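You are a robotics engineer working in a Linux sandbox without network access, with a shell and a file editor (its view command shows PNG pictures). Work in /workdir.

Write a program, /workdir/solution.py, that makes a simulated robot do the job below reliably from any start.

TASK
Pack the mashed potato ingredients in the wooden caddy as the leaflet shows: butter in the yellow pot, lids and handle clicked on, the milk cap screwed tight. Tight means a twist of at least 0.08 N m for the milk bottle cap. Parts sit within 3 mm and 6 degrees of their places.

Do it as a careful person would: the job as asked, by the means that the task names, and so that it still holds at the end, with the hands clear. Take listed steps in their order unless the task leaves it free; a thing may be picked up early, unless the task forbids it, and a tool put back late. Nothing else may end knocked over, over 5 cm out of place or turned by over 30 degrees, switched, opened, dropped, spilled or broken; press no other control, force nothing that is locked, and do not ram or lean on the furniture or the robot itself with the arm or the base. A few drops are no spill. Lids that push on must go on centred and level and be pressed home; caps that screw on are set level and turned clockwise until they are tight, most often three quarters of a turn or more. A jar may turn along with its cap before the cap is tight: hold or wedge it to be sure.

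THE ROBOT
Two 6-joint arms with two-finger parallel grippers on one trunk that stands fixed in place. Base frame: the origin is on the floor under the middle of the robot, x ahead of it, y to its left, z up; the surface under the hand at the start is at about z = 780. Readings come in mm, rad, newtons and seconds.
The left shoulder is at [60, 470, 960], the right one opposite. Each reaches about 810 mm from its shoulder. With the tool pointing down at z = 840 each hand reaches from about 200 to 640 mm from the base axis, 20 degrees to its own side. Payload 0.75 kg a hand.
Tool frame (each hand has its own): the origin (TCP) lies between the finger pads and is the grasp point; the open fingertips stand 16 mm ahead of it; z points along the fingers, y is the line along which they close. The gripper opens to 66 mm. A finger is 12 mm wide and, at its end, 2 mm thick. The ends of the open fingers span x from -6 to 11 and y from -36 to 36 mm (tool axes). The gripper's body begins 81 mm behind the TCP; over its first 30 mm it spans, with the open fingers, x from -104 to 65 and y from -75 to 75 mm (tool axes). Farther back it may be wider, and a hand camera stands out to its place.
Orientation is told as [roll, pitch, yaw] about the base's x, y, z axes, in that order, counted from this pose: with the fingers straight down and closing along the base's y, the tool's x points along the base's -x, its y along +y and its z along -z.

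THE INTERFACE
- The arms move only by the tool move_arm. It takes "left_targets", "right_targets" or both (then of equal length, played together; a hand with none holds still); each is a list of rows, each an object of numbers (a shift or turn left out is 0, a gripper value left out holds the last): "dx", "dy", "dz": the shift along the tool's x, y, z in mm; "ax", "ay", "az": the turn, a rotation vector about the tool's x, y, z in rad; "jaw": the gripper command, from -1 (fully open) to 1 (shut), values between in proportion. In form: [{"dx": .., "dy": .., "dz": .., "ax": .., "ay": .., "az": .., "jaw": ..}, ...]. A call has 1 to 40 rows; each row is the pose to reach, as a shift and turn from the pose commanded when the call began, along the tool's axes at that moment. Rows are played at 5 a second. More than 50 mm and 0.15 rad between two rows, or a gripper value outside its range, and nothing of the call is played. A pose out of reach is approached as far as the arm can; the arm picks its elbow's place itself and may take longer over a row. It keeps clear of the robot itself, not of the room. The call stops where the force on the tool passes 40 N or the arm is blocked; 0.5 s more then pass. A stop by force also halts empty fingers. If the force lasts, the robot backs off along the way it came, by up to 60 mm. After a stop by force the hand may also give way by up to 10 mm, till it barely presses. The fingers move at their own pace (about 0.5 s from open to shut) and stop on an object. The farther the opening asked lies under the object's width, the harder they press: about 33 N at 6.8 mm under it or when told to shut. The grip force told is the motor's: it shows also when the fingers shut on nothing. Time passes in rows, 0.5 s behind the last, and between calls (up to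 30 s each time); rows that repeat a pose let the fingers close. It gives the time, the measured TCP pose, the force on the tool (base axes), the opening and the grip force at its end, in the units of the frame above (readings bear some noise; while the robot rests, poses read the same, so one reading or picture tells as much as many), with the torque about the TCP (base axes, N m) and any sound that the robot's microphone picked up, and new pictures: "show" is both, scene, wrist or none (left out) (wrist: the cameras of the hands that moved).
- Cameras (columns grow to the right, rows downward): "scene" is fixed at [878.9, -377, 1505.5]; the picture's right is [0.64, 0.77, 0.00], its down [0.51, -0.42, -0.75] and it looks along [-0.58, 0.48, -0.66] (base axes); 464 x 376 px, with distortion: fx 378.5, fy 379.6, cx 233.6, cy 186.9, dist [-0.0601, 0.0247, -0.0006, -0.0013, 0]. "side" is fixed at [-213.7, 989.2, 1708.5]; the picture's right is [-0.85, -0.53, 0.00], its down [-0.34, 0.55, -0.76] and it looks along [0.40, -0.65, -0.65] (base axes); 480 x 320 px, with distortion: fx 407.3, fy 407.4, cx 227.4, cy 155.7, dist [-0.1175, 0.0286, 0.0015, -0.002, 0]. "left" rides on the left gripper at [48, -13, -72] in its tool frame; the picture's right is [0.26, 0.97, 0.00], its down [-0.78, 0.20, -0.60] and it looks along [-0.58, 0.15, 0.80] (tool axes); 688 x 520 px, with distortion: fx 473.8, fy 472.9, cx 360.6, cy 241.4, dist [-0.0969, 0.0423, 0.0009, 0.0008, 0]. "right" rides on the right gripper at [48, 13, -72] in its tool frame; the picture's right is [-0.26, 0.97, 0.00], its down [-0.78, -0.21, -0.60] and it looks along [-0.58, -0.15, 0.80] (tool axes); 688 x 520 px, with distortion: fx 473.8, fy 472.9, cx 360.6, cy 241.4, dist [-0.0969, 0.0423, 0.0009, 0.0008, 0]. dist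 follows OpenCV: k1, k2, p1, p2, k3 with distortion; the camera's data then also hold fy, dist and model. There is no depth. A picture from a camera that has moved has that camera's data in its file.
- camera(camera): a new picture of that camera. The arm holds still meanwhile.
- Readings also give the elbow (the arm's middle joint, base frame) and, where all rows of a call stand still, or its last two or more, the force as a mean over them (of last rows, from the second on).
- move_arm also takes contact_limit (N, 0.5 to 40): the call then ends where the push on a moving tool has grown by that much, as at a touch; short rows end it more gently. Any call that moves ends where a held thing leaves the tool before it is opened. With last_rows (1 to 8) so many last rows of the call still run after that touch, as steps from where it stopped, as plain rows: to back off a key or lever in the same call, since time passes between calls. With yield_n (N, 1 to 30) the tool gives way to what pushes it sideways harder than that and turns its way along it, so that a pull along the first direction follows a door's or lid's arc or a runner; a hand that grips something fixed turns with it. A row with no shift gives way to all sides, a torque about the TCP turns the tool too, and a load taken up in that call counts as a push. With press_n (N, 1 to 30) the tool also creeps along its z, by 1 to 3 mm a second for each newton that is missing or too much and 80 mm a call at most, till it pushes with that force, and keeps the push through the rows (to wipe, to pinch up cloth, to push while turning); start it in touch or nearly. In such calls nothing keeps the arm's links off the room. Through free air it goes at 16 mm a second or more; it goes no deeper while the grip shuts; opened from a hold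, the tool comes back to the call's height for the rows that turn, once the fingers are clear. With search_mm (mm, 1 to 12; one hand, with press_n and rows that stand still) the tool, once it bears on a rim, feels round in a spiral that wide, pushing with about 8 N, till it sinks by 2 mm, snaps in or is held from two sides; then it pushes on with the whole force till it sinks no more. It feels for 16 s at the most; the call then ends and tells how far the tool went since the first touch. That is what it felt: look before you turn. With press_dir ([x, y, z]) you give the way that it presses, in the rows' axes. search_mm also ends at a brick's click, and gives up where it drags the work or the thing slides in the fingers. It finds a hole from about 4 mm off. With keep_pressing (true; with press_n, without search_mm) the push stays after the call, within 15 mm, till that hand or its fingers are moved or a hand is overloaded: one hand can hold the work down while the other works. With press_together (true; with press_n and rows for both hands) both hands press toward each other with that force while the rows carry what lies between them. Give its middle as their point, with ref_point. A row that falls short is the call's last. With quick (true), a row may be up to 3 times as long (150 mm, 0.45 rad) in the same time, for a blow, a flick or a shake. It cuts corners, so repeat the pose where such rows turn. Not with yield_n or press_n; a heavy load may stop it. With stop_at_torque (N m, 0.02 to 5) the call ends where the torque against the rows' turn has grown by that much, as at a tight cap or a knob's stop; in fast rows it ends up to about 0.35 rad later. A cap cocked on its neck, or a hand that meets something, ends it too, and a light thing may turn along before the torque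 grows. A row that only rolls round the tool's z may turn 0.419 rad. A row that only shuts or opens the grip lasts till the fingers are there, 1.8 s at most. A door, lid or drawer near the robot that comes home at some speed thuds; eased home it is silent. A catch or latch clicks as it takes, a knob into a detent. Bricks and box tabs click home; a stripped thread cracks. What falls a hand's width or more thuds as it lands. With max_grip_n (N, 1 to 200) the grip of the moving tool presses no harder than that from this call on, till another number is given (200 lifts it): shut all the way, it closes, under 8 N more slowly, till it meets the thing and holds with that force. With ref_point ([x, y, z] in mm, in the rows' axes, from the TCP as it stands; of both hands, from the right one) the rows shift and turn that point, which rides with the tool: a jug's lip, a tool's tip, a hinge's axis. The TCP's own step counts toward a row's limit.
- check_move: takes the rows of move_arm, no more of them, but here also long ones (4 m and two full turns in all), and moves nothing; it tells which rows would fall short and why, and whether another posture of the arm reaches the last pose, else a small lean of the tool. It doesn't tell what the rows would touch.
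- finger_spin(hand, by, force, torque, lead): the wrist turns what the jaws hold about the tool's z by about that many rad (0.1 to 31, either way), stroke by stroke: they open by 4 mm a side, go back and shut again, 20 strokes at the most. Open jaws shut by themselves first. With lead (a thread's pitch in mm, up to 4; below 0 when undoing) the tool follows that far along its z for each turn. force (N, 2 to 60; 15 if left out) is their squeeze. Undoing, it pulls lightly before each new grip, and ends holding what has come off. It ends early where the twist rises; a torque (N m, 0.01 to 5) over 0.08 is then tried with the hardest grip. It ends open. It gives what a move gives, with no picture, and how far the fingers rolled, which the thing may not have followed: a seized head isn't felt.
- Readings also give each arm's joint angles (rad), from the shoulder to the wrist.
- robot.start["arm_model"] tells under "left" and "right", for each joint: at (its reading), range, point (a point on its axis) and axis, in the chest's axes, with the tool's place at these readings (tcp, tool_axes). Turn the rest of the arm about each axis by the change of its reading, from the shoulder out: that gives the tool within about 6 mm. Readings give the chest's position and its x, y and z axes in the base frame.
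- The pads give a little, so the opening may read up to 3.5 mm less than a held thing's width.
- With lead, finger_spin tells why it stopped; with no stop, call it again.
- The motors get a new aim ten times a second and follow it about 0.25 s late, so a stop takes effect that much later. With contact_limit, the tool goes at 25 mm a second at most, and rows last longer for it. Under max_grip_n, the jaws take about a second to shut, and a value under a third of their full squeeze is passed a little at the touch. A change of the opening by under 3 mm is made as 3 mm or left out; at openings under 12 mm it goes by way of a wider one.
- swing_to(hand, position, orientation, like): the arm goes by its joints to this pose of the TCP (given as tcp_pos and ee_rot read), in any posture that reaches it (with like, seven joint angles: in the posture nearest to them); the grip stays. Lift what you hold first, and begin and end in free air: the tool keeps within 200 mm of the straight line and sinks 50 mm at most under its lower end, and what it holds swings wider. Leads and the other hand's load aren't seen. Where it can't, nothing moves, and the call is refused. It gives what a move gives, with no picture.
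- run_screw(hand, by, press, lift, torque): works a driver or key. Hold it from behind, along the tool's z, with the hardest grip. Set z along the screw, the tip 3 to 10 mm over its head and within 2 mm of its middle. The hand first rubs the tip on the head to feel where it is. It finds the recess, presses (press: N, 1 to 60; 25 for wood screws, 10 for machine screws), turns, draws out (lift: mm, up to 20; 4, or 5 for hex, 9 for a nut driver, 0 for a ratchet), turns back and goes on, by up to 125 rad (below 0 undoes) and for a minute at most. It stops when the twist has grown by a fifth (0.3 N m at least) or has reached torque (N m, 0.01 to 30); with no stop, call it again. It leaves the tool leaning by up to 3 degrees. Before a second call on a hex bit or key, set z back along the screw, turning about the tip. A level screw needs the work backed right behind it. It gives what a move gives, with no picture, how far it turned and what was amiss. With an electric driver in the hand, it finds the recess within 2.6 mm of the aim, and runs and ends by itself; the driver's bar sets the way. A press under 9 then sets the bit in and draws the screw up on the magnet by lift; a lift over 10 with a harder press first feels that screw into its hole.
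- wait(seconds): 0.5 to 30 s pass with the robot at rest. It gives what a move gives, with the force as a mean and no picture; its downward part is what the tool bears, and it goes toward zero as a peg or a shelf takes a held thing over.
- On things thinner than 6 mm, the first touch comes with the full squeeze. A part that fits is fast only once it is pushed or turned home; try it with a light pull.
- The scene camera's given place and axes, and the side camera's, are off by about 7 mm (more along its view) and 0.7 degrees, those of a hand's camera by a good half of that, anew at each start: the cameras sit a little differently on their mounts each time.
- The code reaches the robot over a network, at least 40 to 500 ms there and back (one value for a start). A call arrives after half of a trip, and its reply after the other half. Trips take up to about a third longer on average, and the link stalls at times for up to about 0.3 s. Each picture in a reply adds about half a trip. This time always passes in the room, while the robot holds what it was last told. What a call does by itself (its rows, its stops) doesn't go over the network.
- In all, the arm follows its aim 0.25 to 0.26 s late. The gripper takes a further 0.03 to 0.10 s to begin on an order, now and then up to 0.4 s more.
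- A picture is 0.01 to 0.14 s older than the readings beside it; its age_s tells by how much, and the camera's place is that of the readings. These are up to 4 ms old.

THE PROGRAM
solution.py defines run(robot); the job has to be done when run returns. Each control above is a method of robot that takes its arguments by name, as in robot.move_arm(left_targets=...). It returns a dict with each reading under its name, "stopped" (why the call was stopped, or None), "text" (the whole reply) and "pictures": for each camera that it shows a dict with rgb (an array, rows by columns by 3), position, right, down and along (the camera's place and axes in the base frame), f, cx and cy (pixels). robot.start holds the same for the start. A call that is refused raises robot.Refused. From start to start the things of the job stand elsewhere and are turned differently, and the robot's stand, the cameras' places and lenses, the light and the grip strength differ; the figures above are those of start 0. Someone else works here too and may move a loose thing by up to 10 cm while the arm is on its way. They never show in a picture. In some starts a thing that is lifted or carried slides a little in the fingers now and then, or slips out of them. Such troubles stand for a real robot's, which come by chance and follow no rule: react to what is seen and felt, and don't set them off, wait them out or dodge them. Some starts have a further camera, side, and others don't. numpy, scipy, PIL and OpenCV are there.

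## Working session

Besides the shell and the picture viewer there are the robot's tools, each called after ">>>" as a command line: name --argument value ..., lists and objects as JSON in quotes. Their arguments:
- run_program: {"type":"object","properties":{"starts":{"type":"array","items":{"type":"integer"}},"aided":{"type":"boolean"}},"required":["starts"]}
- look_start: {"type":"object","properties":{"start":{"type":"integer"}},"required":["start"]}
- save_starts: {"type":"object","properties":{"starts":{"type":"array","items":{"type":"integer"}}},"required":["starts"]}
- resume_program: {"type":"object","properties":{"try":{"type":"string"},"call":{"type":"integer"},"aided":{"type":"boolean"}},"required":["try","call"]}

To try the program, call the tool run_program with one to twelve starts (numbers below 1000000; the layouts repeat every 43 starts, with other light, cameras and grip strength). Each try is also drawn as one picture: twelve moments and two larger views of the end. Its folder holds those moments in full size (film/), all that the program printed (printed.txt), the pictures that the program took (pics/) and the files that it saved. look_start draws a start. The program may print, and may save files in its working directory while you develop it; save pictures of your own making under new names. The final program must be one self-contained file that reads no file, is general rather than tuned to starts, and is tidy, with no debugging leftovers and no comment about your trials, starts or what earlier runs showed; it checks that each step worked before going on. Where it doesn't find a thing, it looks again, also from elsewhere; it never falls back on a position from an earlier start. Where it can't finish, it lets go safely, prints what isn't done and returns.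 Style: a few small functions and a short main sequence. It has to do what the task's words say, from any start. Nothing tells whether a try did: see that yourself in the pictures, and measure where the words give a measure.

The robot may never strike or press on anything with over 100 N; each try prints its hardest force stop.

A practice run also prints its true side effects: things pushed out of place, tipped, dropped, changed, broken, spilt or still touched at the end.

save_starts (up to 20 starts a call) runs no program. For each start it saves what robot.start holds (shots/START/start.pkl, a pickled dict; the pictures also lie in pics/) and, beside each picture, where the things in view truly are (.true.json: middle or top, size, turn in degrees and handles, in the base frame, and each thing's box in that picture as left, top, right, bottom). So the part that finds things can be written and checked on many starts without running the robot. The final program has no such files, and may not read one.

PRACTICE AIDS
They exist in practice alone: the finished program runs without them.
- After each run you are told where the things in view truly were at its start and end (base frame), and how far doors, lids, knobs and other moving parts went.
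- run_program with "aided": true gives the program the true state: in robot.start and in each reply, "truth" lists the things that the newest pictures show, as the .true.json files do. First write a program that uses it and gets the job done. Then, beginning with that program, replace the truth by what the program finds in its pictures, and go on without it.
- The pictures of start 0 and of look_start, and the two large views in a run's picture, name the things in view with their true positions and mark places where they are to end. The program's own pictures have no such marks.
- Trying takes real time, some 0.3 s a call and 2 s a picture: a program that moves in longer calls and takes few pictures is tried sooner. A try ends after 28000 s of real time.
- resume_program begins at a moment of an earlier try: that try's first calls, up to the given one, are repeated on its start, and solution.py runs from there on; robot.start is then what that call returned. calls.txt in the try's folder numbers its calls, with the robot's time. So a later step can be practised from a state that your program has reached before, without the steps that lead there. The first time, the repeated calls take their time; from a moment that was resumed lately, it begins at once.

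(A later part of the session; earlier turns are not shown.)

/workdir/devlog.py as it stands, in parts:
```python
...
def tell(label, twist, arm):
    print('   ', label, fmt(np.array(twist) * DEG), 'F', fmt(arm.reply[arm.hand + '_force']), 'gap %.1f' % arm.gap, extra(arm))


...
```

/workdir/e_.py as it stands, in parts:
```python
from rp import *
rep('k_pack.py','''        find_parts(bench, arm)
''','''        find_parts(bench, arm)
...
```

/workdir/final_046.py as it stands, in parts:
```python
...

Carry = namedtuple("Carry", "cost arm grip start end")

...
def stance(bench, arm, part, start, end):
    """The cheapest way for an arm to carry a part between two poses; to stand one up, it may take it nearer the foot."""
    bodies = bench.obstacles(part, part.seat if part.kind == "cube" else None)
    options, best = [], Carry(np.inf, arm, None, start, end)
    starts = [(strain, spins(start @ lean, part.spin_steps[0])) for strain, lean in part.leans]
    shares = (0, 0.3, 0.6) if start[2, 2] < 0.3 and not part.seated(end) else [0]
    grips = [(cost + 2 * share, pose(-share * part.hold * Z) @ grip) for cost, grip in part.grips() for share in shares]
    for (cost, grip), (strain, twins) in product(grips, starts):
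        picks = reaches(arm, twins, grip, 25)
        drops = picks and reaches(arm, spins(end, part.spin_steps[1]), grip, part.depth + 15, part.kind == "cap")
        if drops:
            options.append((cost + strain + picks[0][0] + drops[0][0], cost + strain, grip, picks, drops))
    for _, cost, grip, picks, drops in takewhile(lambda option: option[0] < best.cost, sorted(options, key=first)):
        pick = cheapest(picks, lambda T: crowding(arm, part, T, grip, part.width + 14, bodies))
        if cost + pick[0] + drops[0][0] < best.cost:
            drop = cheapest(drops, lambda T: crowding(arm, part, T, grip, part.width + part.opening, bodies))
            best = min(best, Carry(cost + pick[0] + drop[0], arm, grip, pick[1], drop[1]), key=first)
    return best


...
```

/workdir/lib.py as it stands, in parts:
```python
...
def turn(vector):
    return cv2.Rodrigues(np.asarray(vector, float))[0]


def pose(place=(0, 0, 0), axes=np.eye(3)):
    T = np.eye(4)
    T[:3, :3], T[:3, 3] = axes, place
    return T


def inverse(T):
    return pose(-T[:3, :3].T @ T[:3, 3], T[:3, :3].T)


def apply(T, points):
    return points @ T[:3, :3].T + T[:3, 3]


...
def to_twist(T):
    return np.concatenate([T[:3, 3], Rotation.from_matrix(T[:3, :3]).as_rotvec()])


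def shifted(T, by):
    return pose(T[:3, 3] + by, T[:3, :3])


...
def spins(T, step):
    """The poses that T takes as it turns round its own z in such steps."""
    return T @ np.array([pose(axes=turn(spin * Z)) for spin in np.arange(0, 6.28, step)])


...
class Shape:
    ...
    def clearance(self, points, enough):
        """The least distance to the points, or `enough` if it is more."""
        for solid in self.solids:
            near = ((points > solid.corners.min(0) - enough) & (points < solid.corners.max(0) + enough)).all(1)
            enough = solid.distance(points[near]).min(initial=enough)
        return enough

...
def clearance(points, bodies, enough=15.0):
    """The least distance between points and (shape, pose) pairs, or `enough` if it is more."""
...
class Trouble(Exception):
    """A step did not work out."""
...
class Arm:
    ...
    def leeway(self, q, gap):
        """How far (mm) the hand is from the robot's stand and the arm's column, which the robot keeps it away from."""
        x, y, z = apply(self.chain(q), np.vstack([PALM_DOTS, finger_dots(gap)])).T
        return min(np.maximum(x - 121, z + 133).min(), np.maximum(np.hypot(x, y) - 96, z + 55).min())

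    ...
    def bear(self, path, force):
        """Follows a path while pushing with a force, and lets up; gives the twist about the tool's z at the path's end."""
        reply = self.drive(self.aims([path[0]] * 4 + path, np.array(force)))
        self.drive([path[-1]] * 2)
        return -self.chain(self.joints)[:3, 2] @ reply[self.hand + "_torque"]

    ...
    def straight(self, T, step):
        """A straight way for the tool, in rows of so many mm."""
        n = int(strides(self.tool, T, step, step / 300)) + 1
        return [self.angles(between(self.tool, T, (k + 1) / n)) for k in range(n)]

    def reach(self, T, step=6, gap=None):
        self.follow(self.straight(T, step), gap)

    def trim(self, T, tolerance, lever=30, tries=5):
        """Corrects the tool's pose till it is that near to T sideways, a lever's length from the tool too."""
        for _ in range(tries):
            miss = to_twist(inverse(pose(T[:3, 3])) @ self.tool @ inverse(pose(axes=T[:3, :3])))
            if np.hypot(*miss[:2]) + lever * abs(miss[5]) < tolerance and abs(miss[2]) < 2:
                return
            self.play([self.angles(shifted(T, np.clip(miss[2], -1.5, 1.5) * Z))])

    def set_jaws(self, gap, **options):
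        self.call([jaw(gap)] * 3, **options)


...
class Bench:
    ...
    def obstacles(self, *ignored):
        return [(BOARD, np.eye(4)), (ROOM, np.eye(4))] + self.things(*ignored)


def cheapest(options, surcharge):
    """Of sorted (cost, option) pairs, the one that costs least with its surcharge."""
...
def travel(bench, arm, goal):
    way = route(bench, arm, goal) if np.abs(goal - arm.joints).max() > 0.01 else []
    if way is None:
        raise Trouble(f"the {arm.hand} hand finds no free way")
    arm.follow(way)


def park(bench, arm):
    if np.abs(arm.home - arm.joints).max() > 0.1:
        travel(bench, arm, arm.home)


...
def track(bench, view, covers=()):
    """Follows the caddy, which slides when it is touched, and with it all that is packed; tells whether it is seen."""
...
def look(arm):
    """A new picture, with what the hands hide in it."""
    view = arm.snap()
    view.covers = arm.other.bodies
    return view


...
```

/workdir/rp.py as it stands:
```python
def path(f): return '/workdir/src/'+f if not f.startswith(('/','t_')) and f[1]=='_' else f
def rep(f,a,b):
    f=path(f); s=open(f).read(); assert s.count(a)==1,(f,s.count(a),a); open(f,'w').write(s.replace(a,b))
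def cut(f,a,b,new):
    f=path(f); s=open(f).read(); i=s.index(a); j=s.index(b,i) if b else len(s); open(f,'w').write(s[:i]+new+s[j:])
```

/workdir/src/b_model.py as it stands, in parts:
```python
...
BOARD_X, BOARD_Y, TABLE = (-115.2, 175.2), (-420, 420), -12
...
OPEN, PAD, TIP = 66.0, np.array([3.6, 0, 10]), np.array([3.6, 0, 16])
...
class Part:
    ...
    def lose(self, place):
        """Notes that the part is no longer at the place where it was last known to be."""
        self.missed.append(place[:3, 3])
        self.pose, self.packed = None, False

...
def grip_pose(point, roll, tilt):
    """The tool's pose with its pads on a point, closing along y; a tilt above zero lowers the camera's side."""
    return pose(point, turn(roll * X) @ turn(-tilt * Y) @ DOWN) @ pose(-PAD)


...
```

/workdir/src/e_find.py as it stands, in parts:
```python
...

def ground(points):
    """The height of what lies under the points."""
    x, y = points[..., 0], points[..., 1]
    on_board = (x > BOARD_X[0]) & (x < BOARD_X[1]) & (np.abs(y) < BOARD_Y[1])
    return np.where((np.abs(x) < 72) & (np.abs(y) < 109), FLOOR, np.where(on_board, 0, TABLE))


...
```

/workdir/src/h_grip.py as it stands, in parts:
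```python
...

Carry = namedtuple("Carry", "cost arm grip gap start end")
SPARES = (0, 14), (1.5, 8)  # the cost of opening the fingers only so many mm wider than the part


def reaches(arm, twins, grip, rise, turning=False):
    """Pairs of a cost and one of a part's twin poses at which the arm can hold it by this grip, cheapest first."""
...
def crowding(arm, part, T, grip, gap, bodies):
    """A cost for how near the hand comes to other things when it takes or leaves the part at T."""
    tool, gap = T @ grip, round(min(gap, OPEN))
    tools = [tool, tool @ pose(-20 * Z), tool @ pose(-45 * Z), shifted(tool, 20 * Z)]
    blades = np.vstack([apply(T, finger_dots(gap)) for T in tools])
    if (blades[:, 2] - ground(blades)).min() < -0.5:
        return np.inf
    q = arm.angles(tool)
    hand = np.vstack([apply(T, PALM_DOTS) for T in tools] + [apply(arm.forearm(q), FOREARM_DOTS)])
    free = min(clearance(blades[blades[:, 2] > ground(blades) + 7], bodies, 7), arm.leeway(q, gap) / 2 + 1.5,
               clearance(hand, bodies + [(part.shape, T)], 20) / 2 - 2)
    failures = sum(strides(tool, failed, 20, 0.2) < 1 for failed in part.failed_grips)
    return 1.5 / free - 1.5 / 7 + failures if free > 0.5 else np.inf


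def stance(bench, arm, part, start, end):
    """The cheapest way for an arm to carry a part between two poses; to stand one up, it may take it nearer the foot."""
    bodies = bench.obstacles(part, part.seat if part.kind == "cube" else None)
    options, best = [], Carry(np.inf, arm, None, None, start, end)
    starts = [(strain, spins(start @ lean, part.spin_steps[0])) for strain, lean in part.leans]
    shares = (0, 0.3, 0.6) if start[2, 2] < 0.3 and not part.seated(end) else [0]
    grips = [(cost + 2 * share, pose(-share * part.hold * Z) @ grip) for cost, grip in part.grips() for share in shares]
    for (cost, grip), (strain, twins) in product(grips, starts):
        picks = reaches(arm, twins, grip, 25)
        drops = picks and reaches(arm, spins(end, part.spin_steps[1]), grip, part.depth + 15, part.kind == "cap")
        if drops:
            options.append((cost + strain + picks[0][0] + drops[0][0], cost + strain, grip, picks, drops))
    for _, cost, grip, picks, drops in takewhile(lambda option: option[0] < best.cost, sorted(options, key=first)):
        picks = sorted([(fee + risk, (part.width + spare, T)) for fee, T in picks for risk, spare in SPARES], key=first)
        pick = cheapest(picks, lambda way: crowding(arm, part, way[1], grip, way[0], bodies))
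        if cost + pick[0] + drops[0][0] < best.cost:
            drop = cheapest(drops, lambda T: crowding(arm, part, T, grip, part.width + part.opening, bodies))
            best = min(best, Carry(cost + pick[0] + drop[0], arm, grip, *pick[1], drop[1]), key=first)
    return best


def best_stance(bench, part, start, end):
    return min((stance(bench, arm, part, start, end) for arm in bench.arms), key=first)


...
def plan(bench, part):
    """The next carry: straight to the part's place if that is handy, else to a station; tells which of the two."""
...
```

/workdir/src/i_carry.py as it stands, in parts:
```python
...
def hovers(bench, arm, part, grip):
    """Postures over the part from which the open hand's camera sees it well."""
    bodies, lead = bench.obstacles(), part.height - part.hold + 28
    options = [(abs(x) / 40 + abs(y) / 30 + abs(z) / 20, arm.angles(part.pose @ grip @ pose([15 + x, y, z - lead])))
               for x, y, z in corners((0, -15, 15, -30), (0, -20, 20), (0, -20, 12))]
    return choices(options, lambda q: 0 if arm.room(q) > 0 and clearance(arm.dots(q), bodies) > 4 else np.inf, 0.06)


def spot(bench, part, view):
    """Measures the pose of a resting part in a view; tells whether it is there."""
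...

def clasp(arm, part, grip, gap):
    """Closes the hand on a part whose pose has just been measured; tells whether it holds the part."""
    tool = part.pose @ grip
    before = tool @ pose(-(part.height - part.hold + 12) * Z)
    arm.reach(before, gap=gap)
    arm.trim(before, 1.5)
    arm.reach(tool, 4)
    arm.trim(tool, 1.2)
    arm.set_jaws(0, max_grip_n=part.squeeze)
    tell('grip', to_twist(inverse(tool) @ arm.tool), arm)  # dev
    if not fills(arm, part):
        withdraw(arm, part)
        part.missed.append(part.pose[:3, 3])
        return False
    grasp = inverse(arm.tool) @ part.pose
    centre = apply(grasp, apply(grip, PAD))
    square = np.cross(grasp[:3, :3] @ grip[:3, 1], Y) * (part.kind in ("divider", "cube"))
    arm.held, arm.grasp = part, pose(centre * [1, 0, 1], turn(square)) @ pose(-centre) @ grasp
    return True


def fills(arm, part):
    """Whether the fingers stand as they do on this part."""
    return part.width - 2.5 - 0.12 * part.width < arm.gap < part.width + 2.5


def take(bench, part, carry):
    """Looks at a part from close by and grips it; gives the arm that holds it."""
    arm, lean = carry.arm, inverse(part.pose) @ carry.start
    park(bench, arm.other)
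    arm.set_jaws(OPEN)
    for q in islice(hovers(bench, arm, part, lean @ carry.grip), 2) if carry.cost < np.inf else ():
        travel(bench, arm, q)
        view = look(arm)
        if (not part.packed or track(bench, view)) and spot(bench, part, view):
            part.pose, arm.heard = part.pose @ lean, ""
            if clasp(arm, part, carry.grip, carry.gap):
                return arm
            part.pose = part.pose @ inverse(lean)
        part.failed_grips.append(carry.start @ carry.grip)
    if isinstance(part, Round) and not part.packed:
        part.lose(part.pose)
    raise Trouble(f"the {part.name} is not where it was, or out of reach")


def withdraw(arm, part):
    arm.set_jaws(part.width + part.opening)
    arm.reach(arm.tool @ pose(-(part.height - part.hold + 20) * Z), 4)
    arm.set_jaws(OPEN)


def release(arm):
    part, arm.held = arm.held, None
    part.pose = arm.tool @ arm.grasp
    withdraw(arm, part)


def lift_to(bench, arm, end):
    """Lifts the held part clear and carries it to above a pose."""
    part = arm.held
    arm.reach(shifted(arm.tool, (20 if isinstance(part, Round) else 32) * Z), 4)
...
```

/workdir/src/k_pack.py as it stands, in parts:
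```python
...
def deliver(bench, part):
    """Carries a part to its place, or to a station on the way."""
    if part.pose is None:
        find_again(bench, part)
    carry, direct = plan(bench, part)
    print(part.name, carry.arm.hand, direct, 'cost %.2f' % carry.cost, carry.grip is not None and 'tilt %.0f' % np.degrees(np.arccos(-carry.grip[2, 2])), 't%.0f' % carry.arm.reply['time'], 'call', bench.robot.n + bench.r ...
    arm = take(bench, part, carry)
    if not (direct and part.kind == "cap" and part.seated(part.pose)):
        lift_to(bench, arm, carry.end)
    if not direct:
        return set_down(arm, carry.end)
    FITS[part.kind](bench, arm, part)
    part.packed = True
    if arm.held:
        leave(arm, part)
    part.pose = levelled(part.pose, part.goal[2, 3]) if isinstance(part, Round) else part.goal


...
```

```bash
cd /workdir; python3 - <<'E'
from rp import rep, cut
rep('h_grip.py','''SPARES = (0, 14), (1.5, 8)  # the cost of opening the fingers only so many mm wider than the part
''','')
rep('h_grip.py','"cost arm grip gap start end"','"cost arm grip start end"')
rep('h_grip.py','Carry(np.inf, arm, None, None, start, end)','Carry(np.inf, arm, None, start, end)')
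rep('h_grip.py','''        picks = sorted([(fee + risk, (part.width + spare, T)) for fee, T in picks for risk, spare in SPARES], key=first)
        pick = cheapest(picks, lambda way: crowding(arm, part, way[1], grip, way[0], bodies))
''','''        pick = cheapest(picks, lambda T: crowding(arm, part, T, grip, part.width + 14, bodies))
''')
rep('h_grip.py','arm, grip, *pick[1], drop[1])','arm, grip, pick[1], drop[1])')
rep('h_grip.py','(blades[:, 2] - ground(blades)).min() < -0.5','(blades[:, 2] - ground(blades, 3)).min() < -0.5')
rep('h_grip.py','arm.leeway(q, gap) / 2 + 1.5,','arm.leeway(q, gap) / 2,')
rep('e_find.py','''def ground(points):
    """The height of what lies under the points."""
    x, y = points[..., 0], points[..., 1]
    on_board = (x > BOARD_X[0]) & (x < BOARD_X[1]) & (np.abs(y) < BOARD_Y[1])
''','''def ground(points, margin=0):
    """The height of what lies under the points, with the board taken as wider by a margin."""
    x, y = points[..., 0], points[..., 1]
    on_board = (x > BOARD_X[0] - margin) & (x < BOARD_X[1] + margin) & (np.abs(y) < BOARD_Y[1] + margin)
''')
cut('i_carry.py','def clasp(','def fills(','''def approaches(bench, part, carry):
    """Measures a part from close by and brings the open fingers to it; yields the pose in which they are to hold it."""
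    arm, lean = carry.arm, inverse(part.pose) @ carry.start
    park(bench, arm.other)
    arm.set_jaws(OPEN)
    for q in islice(hovers(bench, arm, part, lean @ carry.grip), 2) if carry.cost < np.inf else ():
        travel(bench, arm, q)
        view = look(arm)
        part.failed_grips.append(carry.start @ carry.grip)
        if (not part.packed or track(bench, view)) and spot(bench, part, view):
            tool = part.pose @ lean @ carry.grip
            before = tool @ pose(-(part.height - part.hold + 12) * Z)
            arm.reach(before, gap=part.width + 14)
            arm.trim(before, 1.5)
            arm.reach(tool, 2.5)
            arm.trim(tool, 1.2)
            tell('grip', to_twist(inverse(tool) @ arm.tool), arm)  # dev
            yield part.pose @ lean
    if isinstance(part, Round) and not part.packed:
        part.lose(part.pose)
    raise Trouble(f"the {part.name} is not where it was, or out of reach")


''')
cut('i_carry.py','def take(','def withdraw(','''def take(bench, part, carry):
    """Grips a part; gives the arm that holds it."""
    arm, grip = carry.arm, carry.grip
    for T in approaches(bench, part, carry):
        arm.set_jaws(0, max_grip_n=part.squeeze)
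        if fills(arm, part):
            part.failed_grips.pop()
            grasp = inverse(arm.tool) @ T
            centre = apply(grasp, apply(grip, PAD))
            square = np.cross(grasp[:3, :3] @ grip[:3, 1], Y) * (not isinstance(part, (Round, Handle)) or part.kind == "cube")
            arm.held, arm.grasp, arm.heard = part, pose(centre * [1, 0, 1], turn(square)) @ pose(-centre) @ grasp, ""
            return arm
        withdraw(arm, part)
        part.missed.append(part.pose[:3, 3])


def drag(bench, part):
    """Draws a flat part out from beside the robot's stand, where the fingers cannot get round it, with their tips."""
    arm, bodies = bench.arms[int(part.pose[1, 3] < 0)], bench.obstacles(part)
    grip = grip_pose((part.height + 14) * Z, 0, -0.2)
    twins = reaches(arm, spins(part.pose, np.pi / 12), grip, 25)
    cost, start = cheapest(twins, lambda T: crowding(arm, part, T, grip, OPEN, bodies))
    T = next(approaches(bench, part, Carry(cost, arm, grip, part.pose if start is None else start, None)))
    way = max((40 * turn(heading * Z) @ X for heading in (0, 0.4, -0.4, 0.8, -0.8)),
              key=lambda way: clearance(apply(T, part.dots) + way + 8 * Z, bodies, 7))
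    arm.set_jaws(10)
    arm.reach(shifted(arm.tool, -(8 + len(part.missed)) * Z), 2)
    arm.bear(arm.straight(shifted(arm.tool, way), 3), -8 * Z)
    tell('dragged', to_twist(inverse(T @ grip) @ arm.tool), arm)  # dev
    arm.reach(shifted(arm.tool, 25 * Z))
    part.pose = shifted(T, way)


''')
rep('k_pack.py','''    carry, direct = plan(bench, part)
''','''    if part.closes and part.pose[2, 3] < 3 and best_stance(bench, part, part.pose, part.pose).cost == np.inf:
        drag(bench, part)
    carry, direct = plan(bench, part)
''')
E
grep -n "part.pose" src/k_pack.py | head -30
```

```text
17:    if part.pose is None:
19:    if part.closes and part.pose[2, 3] < 3 and best_stance(bench, part, part.pose, part.pose).cost == np.inf:
24:    if not (direct and part.kind == "cap" and part.seated(part.pose)):
32:    part.pose = levelled(part.pose, part.goal[2, 3]) if isinstance(part, Round) else part.goal
37:    top = apply(part.pose, circle(part.width / 2, part.height, 8)[:, :3])
39:        if np.linalg.norm((arm.tool - part.pose)[:3, 3]) < 100:
65:                part.seat.pose = part.pose @ inverse(part.place)
66:            print('    off', part.name, fmt((part.pose - part.home)[:3, 3])); truth(bench, part)  # dev
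67:            return np.linalg.norm((part.pose - part.home)[:2, 3])
68:    part.lose(part.pose)
78:            part.pose, part.packed = part.goal, True
84:    ends = [part.pose] if part.kind == "handle" else stations(bench, part, here, here)
117:                leave(take(bench, part, best_stance(bench, part, part.pose, part.pose)), part)
```

```bash
cd /workdir && ls && wc -l src/*.py && cat build.sh final.sh
```

```text
__pycache__
acc.py
acc2.py
an2.py
an3.py
ba.py
ba009.pkl
bi.pkl
bi.py
bi2.py
bi3.py
bi4.py
bu.py
build.sh
ca.py
cad.py
cad0.pkl
cad1.pkl
cb.py
cc.pkl
cc.py
cc2.py
ck.py
cl.py
col.py
cov.py
cs.py
devlog.py
dv.py
e.py
e1.py
e2.py
e_.py
eng.py
explore.py
fi.py
final.sh
final_046.py
fing.pkl
fing.py
fing2.py
fp.py
fr.py
hw.py
hw2.py
id.py
kerr.pkl
kerr.py
kfit.py
kin0.py
lg.sh
lib.py
loadlog.py
m1.py
m2.py
m3.py
mem.log
mont.py
mt.pkl
mt.py
mt2.py
mt3.py
nb.py
off.py
p2.py
p3.py
p4.py
p5.py
p6.py
p7.py
p8.py
p9.py
pics
pl.py
plot.py
q1.py
q2.py
q3.py
rc.py
rp.py
runs
s1.py
s2.py
seg.sh
shots
sl.py
sl2.pkl
sl2.py
sl3.py
sl4.py
sn.py
solution.py
sp.py
sp2.py
sp3.py
src
st.py
start0
t_a.py
t_b.py
t_c.py
t_d.py
t_e.py
t_f.py
t_h.py
t_id.py
t_k.py
t_p.py
t_survey.py
t_tmp.py
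t_trim.py
tr.py
tri.py
v
z1.py
  239 src/a_geom.py
  235 src/b_model.py
  200 src/c_view.py
  222 src/d_arm.py
  182 src/e_find.py
  174 src/f_move.py
   59 src/g_survey.py
   94 src/h_grip.py
  195 src/i_carry.py
  202 src/j_fit.py
  156 src/k_pack.py
 1958 total
#!/bin/bash
cd /workdir
if [ -n "$1" ]; then cat src/*.py devlog.py "$@" > solution.py; else cat src/*.py > solution.py; fi
cat src/*.py > lib.py
python3 -m py_compile solution.py && wc -l solution.py
#!/bin/bash
# builds the final solution.py (no dev lines) and lists names that are used only once
cd /workdir
cat src/*.py | grep -v '# dev$' > ${1:-solution.py}
python3 - ${1:-solution.py} <<'PY'
import ast,sys,re,collections,builtins
src=open(sys.argv[1]).read(); t=ast.parse(src)
load=collections.Counter(); store=set()
for n in ast.walk(t):
    if isinstance(n,ast.Name): (load.update([n.id]) if isinstance(n.ctx,ast.Load) else store.add(n.id))
    elif isinstance(n,ast.Attribute): (load.update([n.attr]) if isinstance(n.ctx,ast.Load) else store.add(n.attr))
    elif isinstance(n,(ast.FunctionDef,ast.ClassDef)): store.add(n.name)
    elif isinstance(n,ast.alias): store.add(n.asname or n.name)
    elif isinstance(n,ast.arg): store.add(n.arg)
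    elif isinstance(n,ast.ExceptHandler) and n.name: store.add(n.name)
print('unused',sorted(s for s in store if not load[s] and not s.startswith('_')))
print('undefined',sorted({n.id for n in ast.walk(t) if isinstance(n,ast.Name)}-store-set(dir(builtins))))
L=src.split('\n'); print(len(L),'lines, longest',max(map(len,L)))
F=sorted(((n.end_lineno-n.lineno+1,n.name) for n in ast.walk(t) if isinstance(n,ast.FunctionDef)),reverse=True); print(len(F),F[:5])
PY
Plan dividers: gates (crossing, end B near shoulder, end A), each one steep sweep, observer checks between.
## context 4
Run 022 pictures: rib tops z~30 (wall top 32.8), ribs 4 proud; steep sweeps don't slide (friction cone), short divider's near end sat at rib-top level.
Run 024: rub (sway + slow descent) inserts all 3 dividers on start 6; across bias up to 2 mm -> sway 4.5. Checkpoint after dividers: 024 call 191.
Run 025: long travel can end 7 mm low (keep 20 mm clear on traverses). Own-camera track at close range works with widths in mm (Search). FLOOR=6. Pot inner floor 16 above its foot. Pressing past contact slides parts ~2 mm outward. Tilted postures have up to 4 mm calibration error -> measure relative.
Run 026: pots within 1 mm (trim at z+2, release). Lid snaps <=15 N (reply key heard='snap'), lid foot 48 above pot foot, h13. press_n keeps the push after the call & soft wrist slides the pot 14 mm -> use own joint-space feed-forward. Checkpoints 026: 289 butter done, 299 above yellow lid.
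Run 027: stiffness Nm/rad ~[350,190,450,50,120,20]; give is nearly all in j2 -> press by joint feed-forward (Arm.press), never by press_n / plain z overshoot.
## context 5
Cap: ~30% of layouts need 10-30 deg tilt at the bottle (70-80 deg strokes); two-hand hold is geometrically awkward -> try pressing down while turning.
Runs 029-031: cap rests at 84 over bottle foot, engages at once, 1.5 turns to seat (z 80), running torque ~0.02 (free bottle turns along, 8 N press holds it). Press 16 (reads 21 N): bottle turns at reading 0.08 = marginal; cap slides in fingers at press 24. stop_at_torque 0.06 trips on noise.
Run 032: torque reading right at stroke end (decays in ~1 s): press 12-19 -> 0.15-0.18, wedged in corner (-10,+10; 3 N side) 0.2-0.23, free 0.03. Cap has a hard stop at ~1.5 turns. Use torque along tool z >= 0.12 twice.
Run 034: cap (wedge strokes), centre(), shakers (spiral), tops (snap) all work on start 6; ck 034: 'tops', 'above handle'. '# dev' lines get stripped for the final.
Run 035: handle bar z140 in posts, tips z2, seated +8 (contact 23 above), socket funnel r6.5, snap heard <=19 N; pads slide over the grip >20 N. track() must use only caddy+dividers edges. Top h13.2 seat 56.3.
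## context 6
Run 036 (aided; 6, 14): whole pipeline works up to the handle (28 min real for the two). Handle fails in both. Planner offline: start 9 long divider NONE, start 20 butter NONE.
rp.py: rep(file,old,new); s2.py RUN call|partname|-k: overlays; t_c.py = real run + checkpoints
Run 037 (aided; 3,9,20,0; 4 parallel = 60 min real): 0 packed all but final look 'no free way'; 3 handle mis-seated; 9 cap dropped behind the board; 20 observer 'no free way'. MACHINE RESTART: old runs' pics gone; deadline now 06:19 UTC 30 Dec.
```

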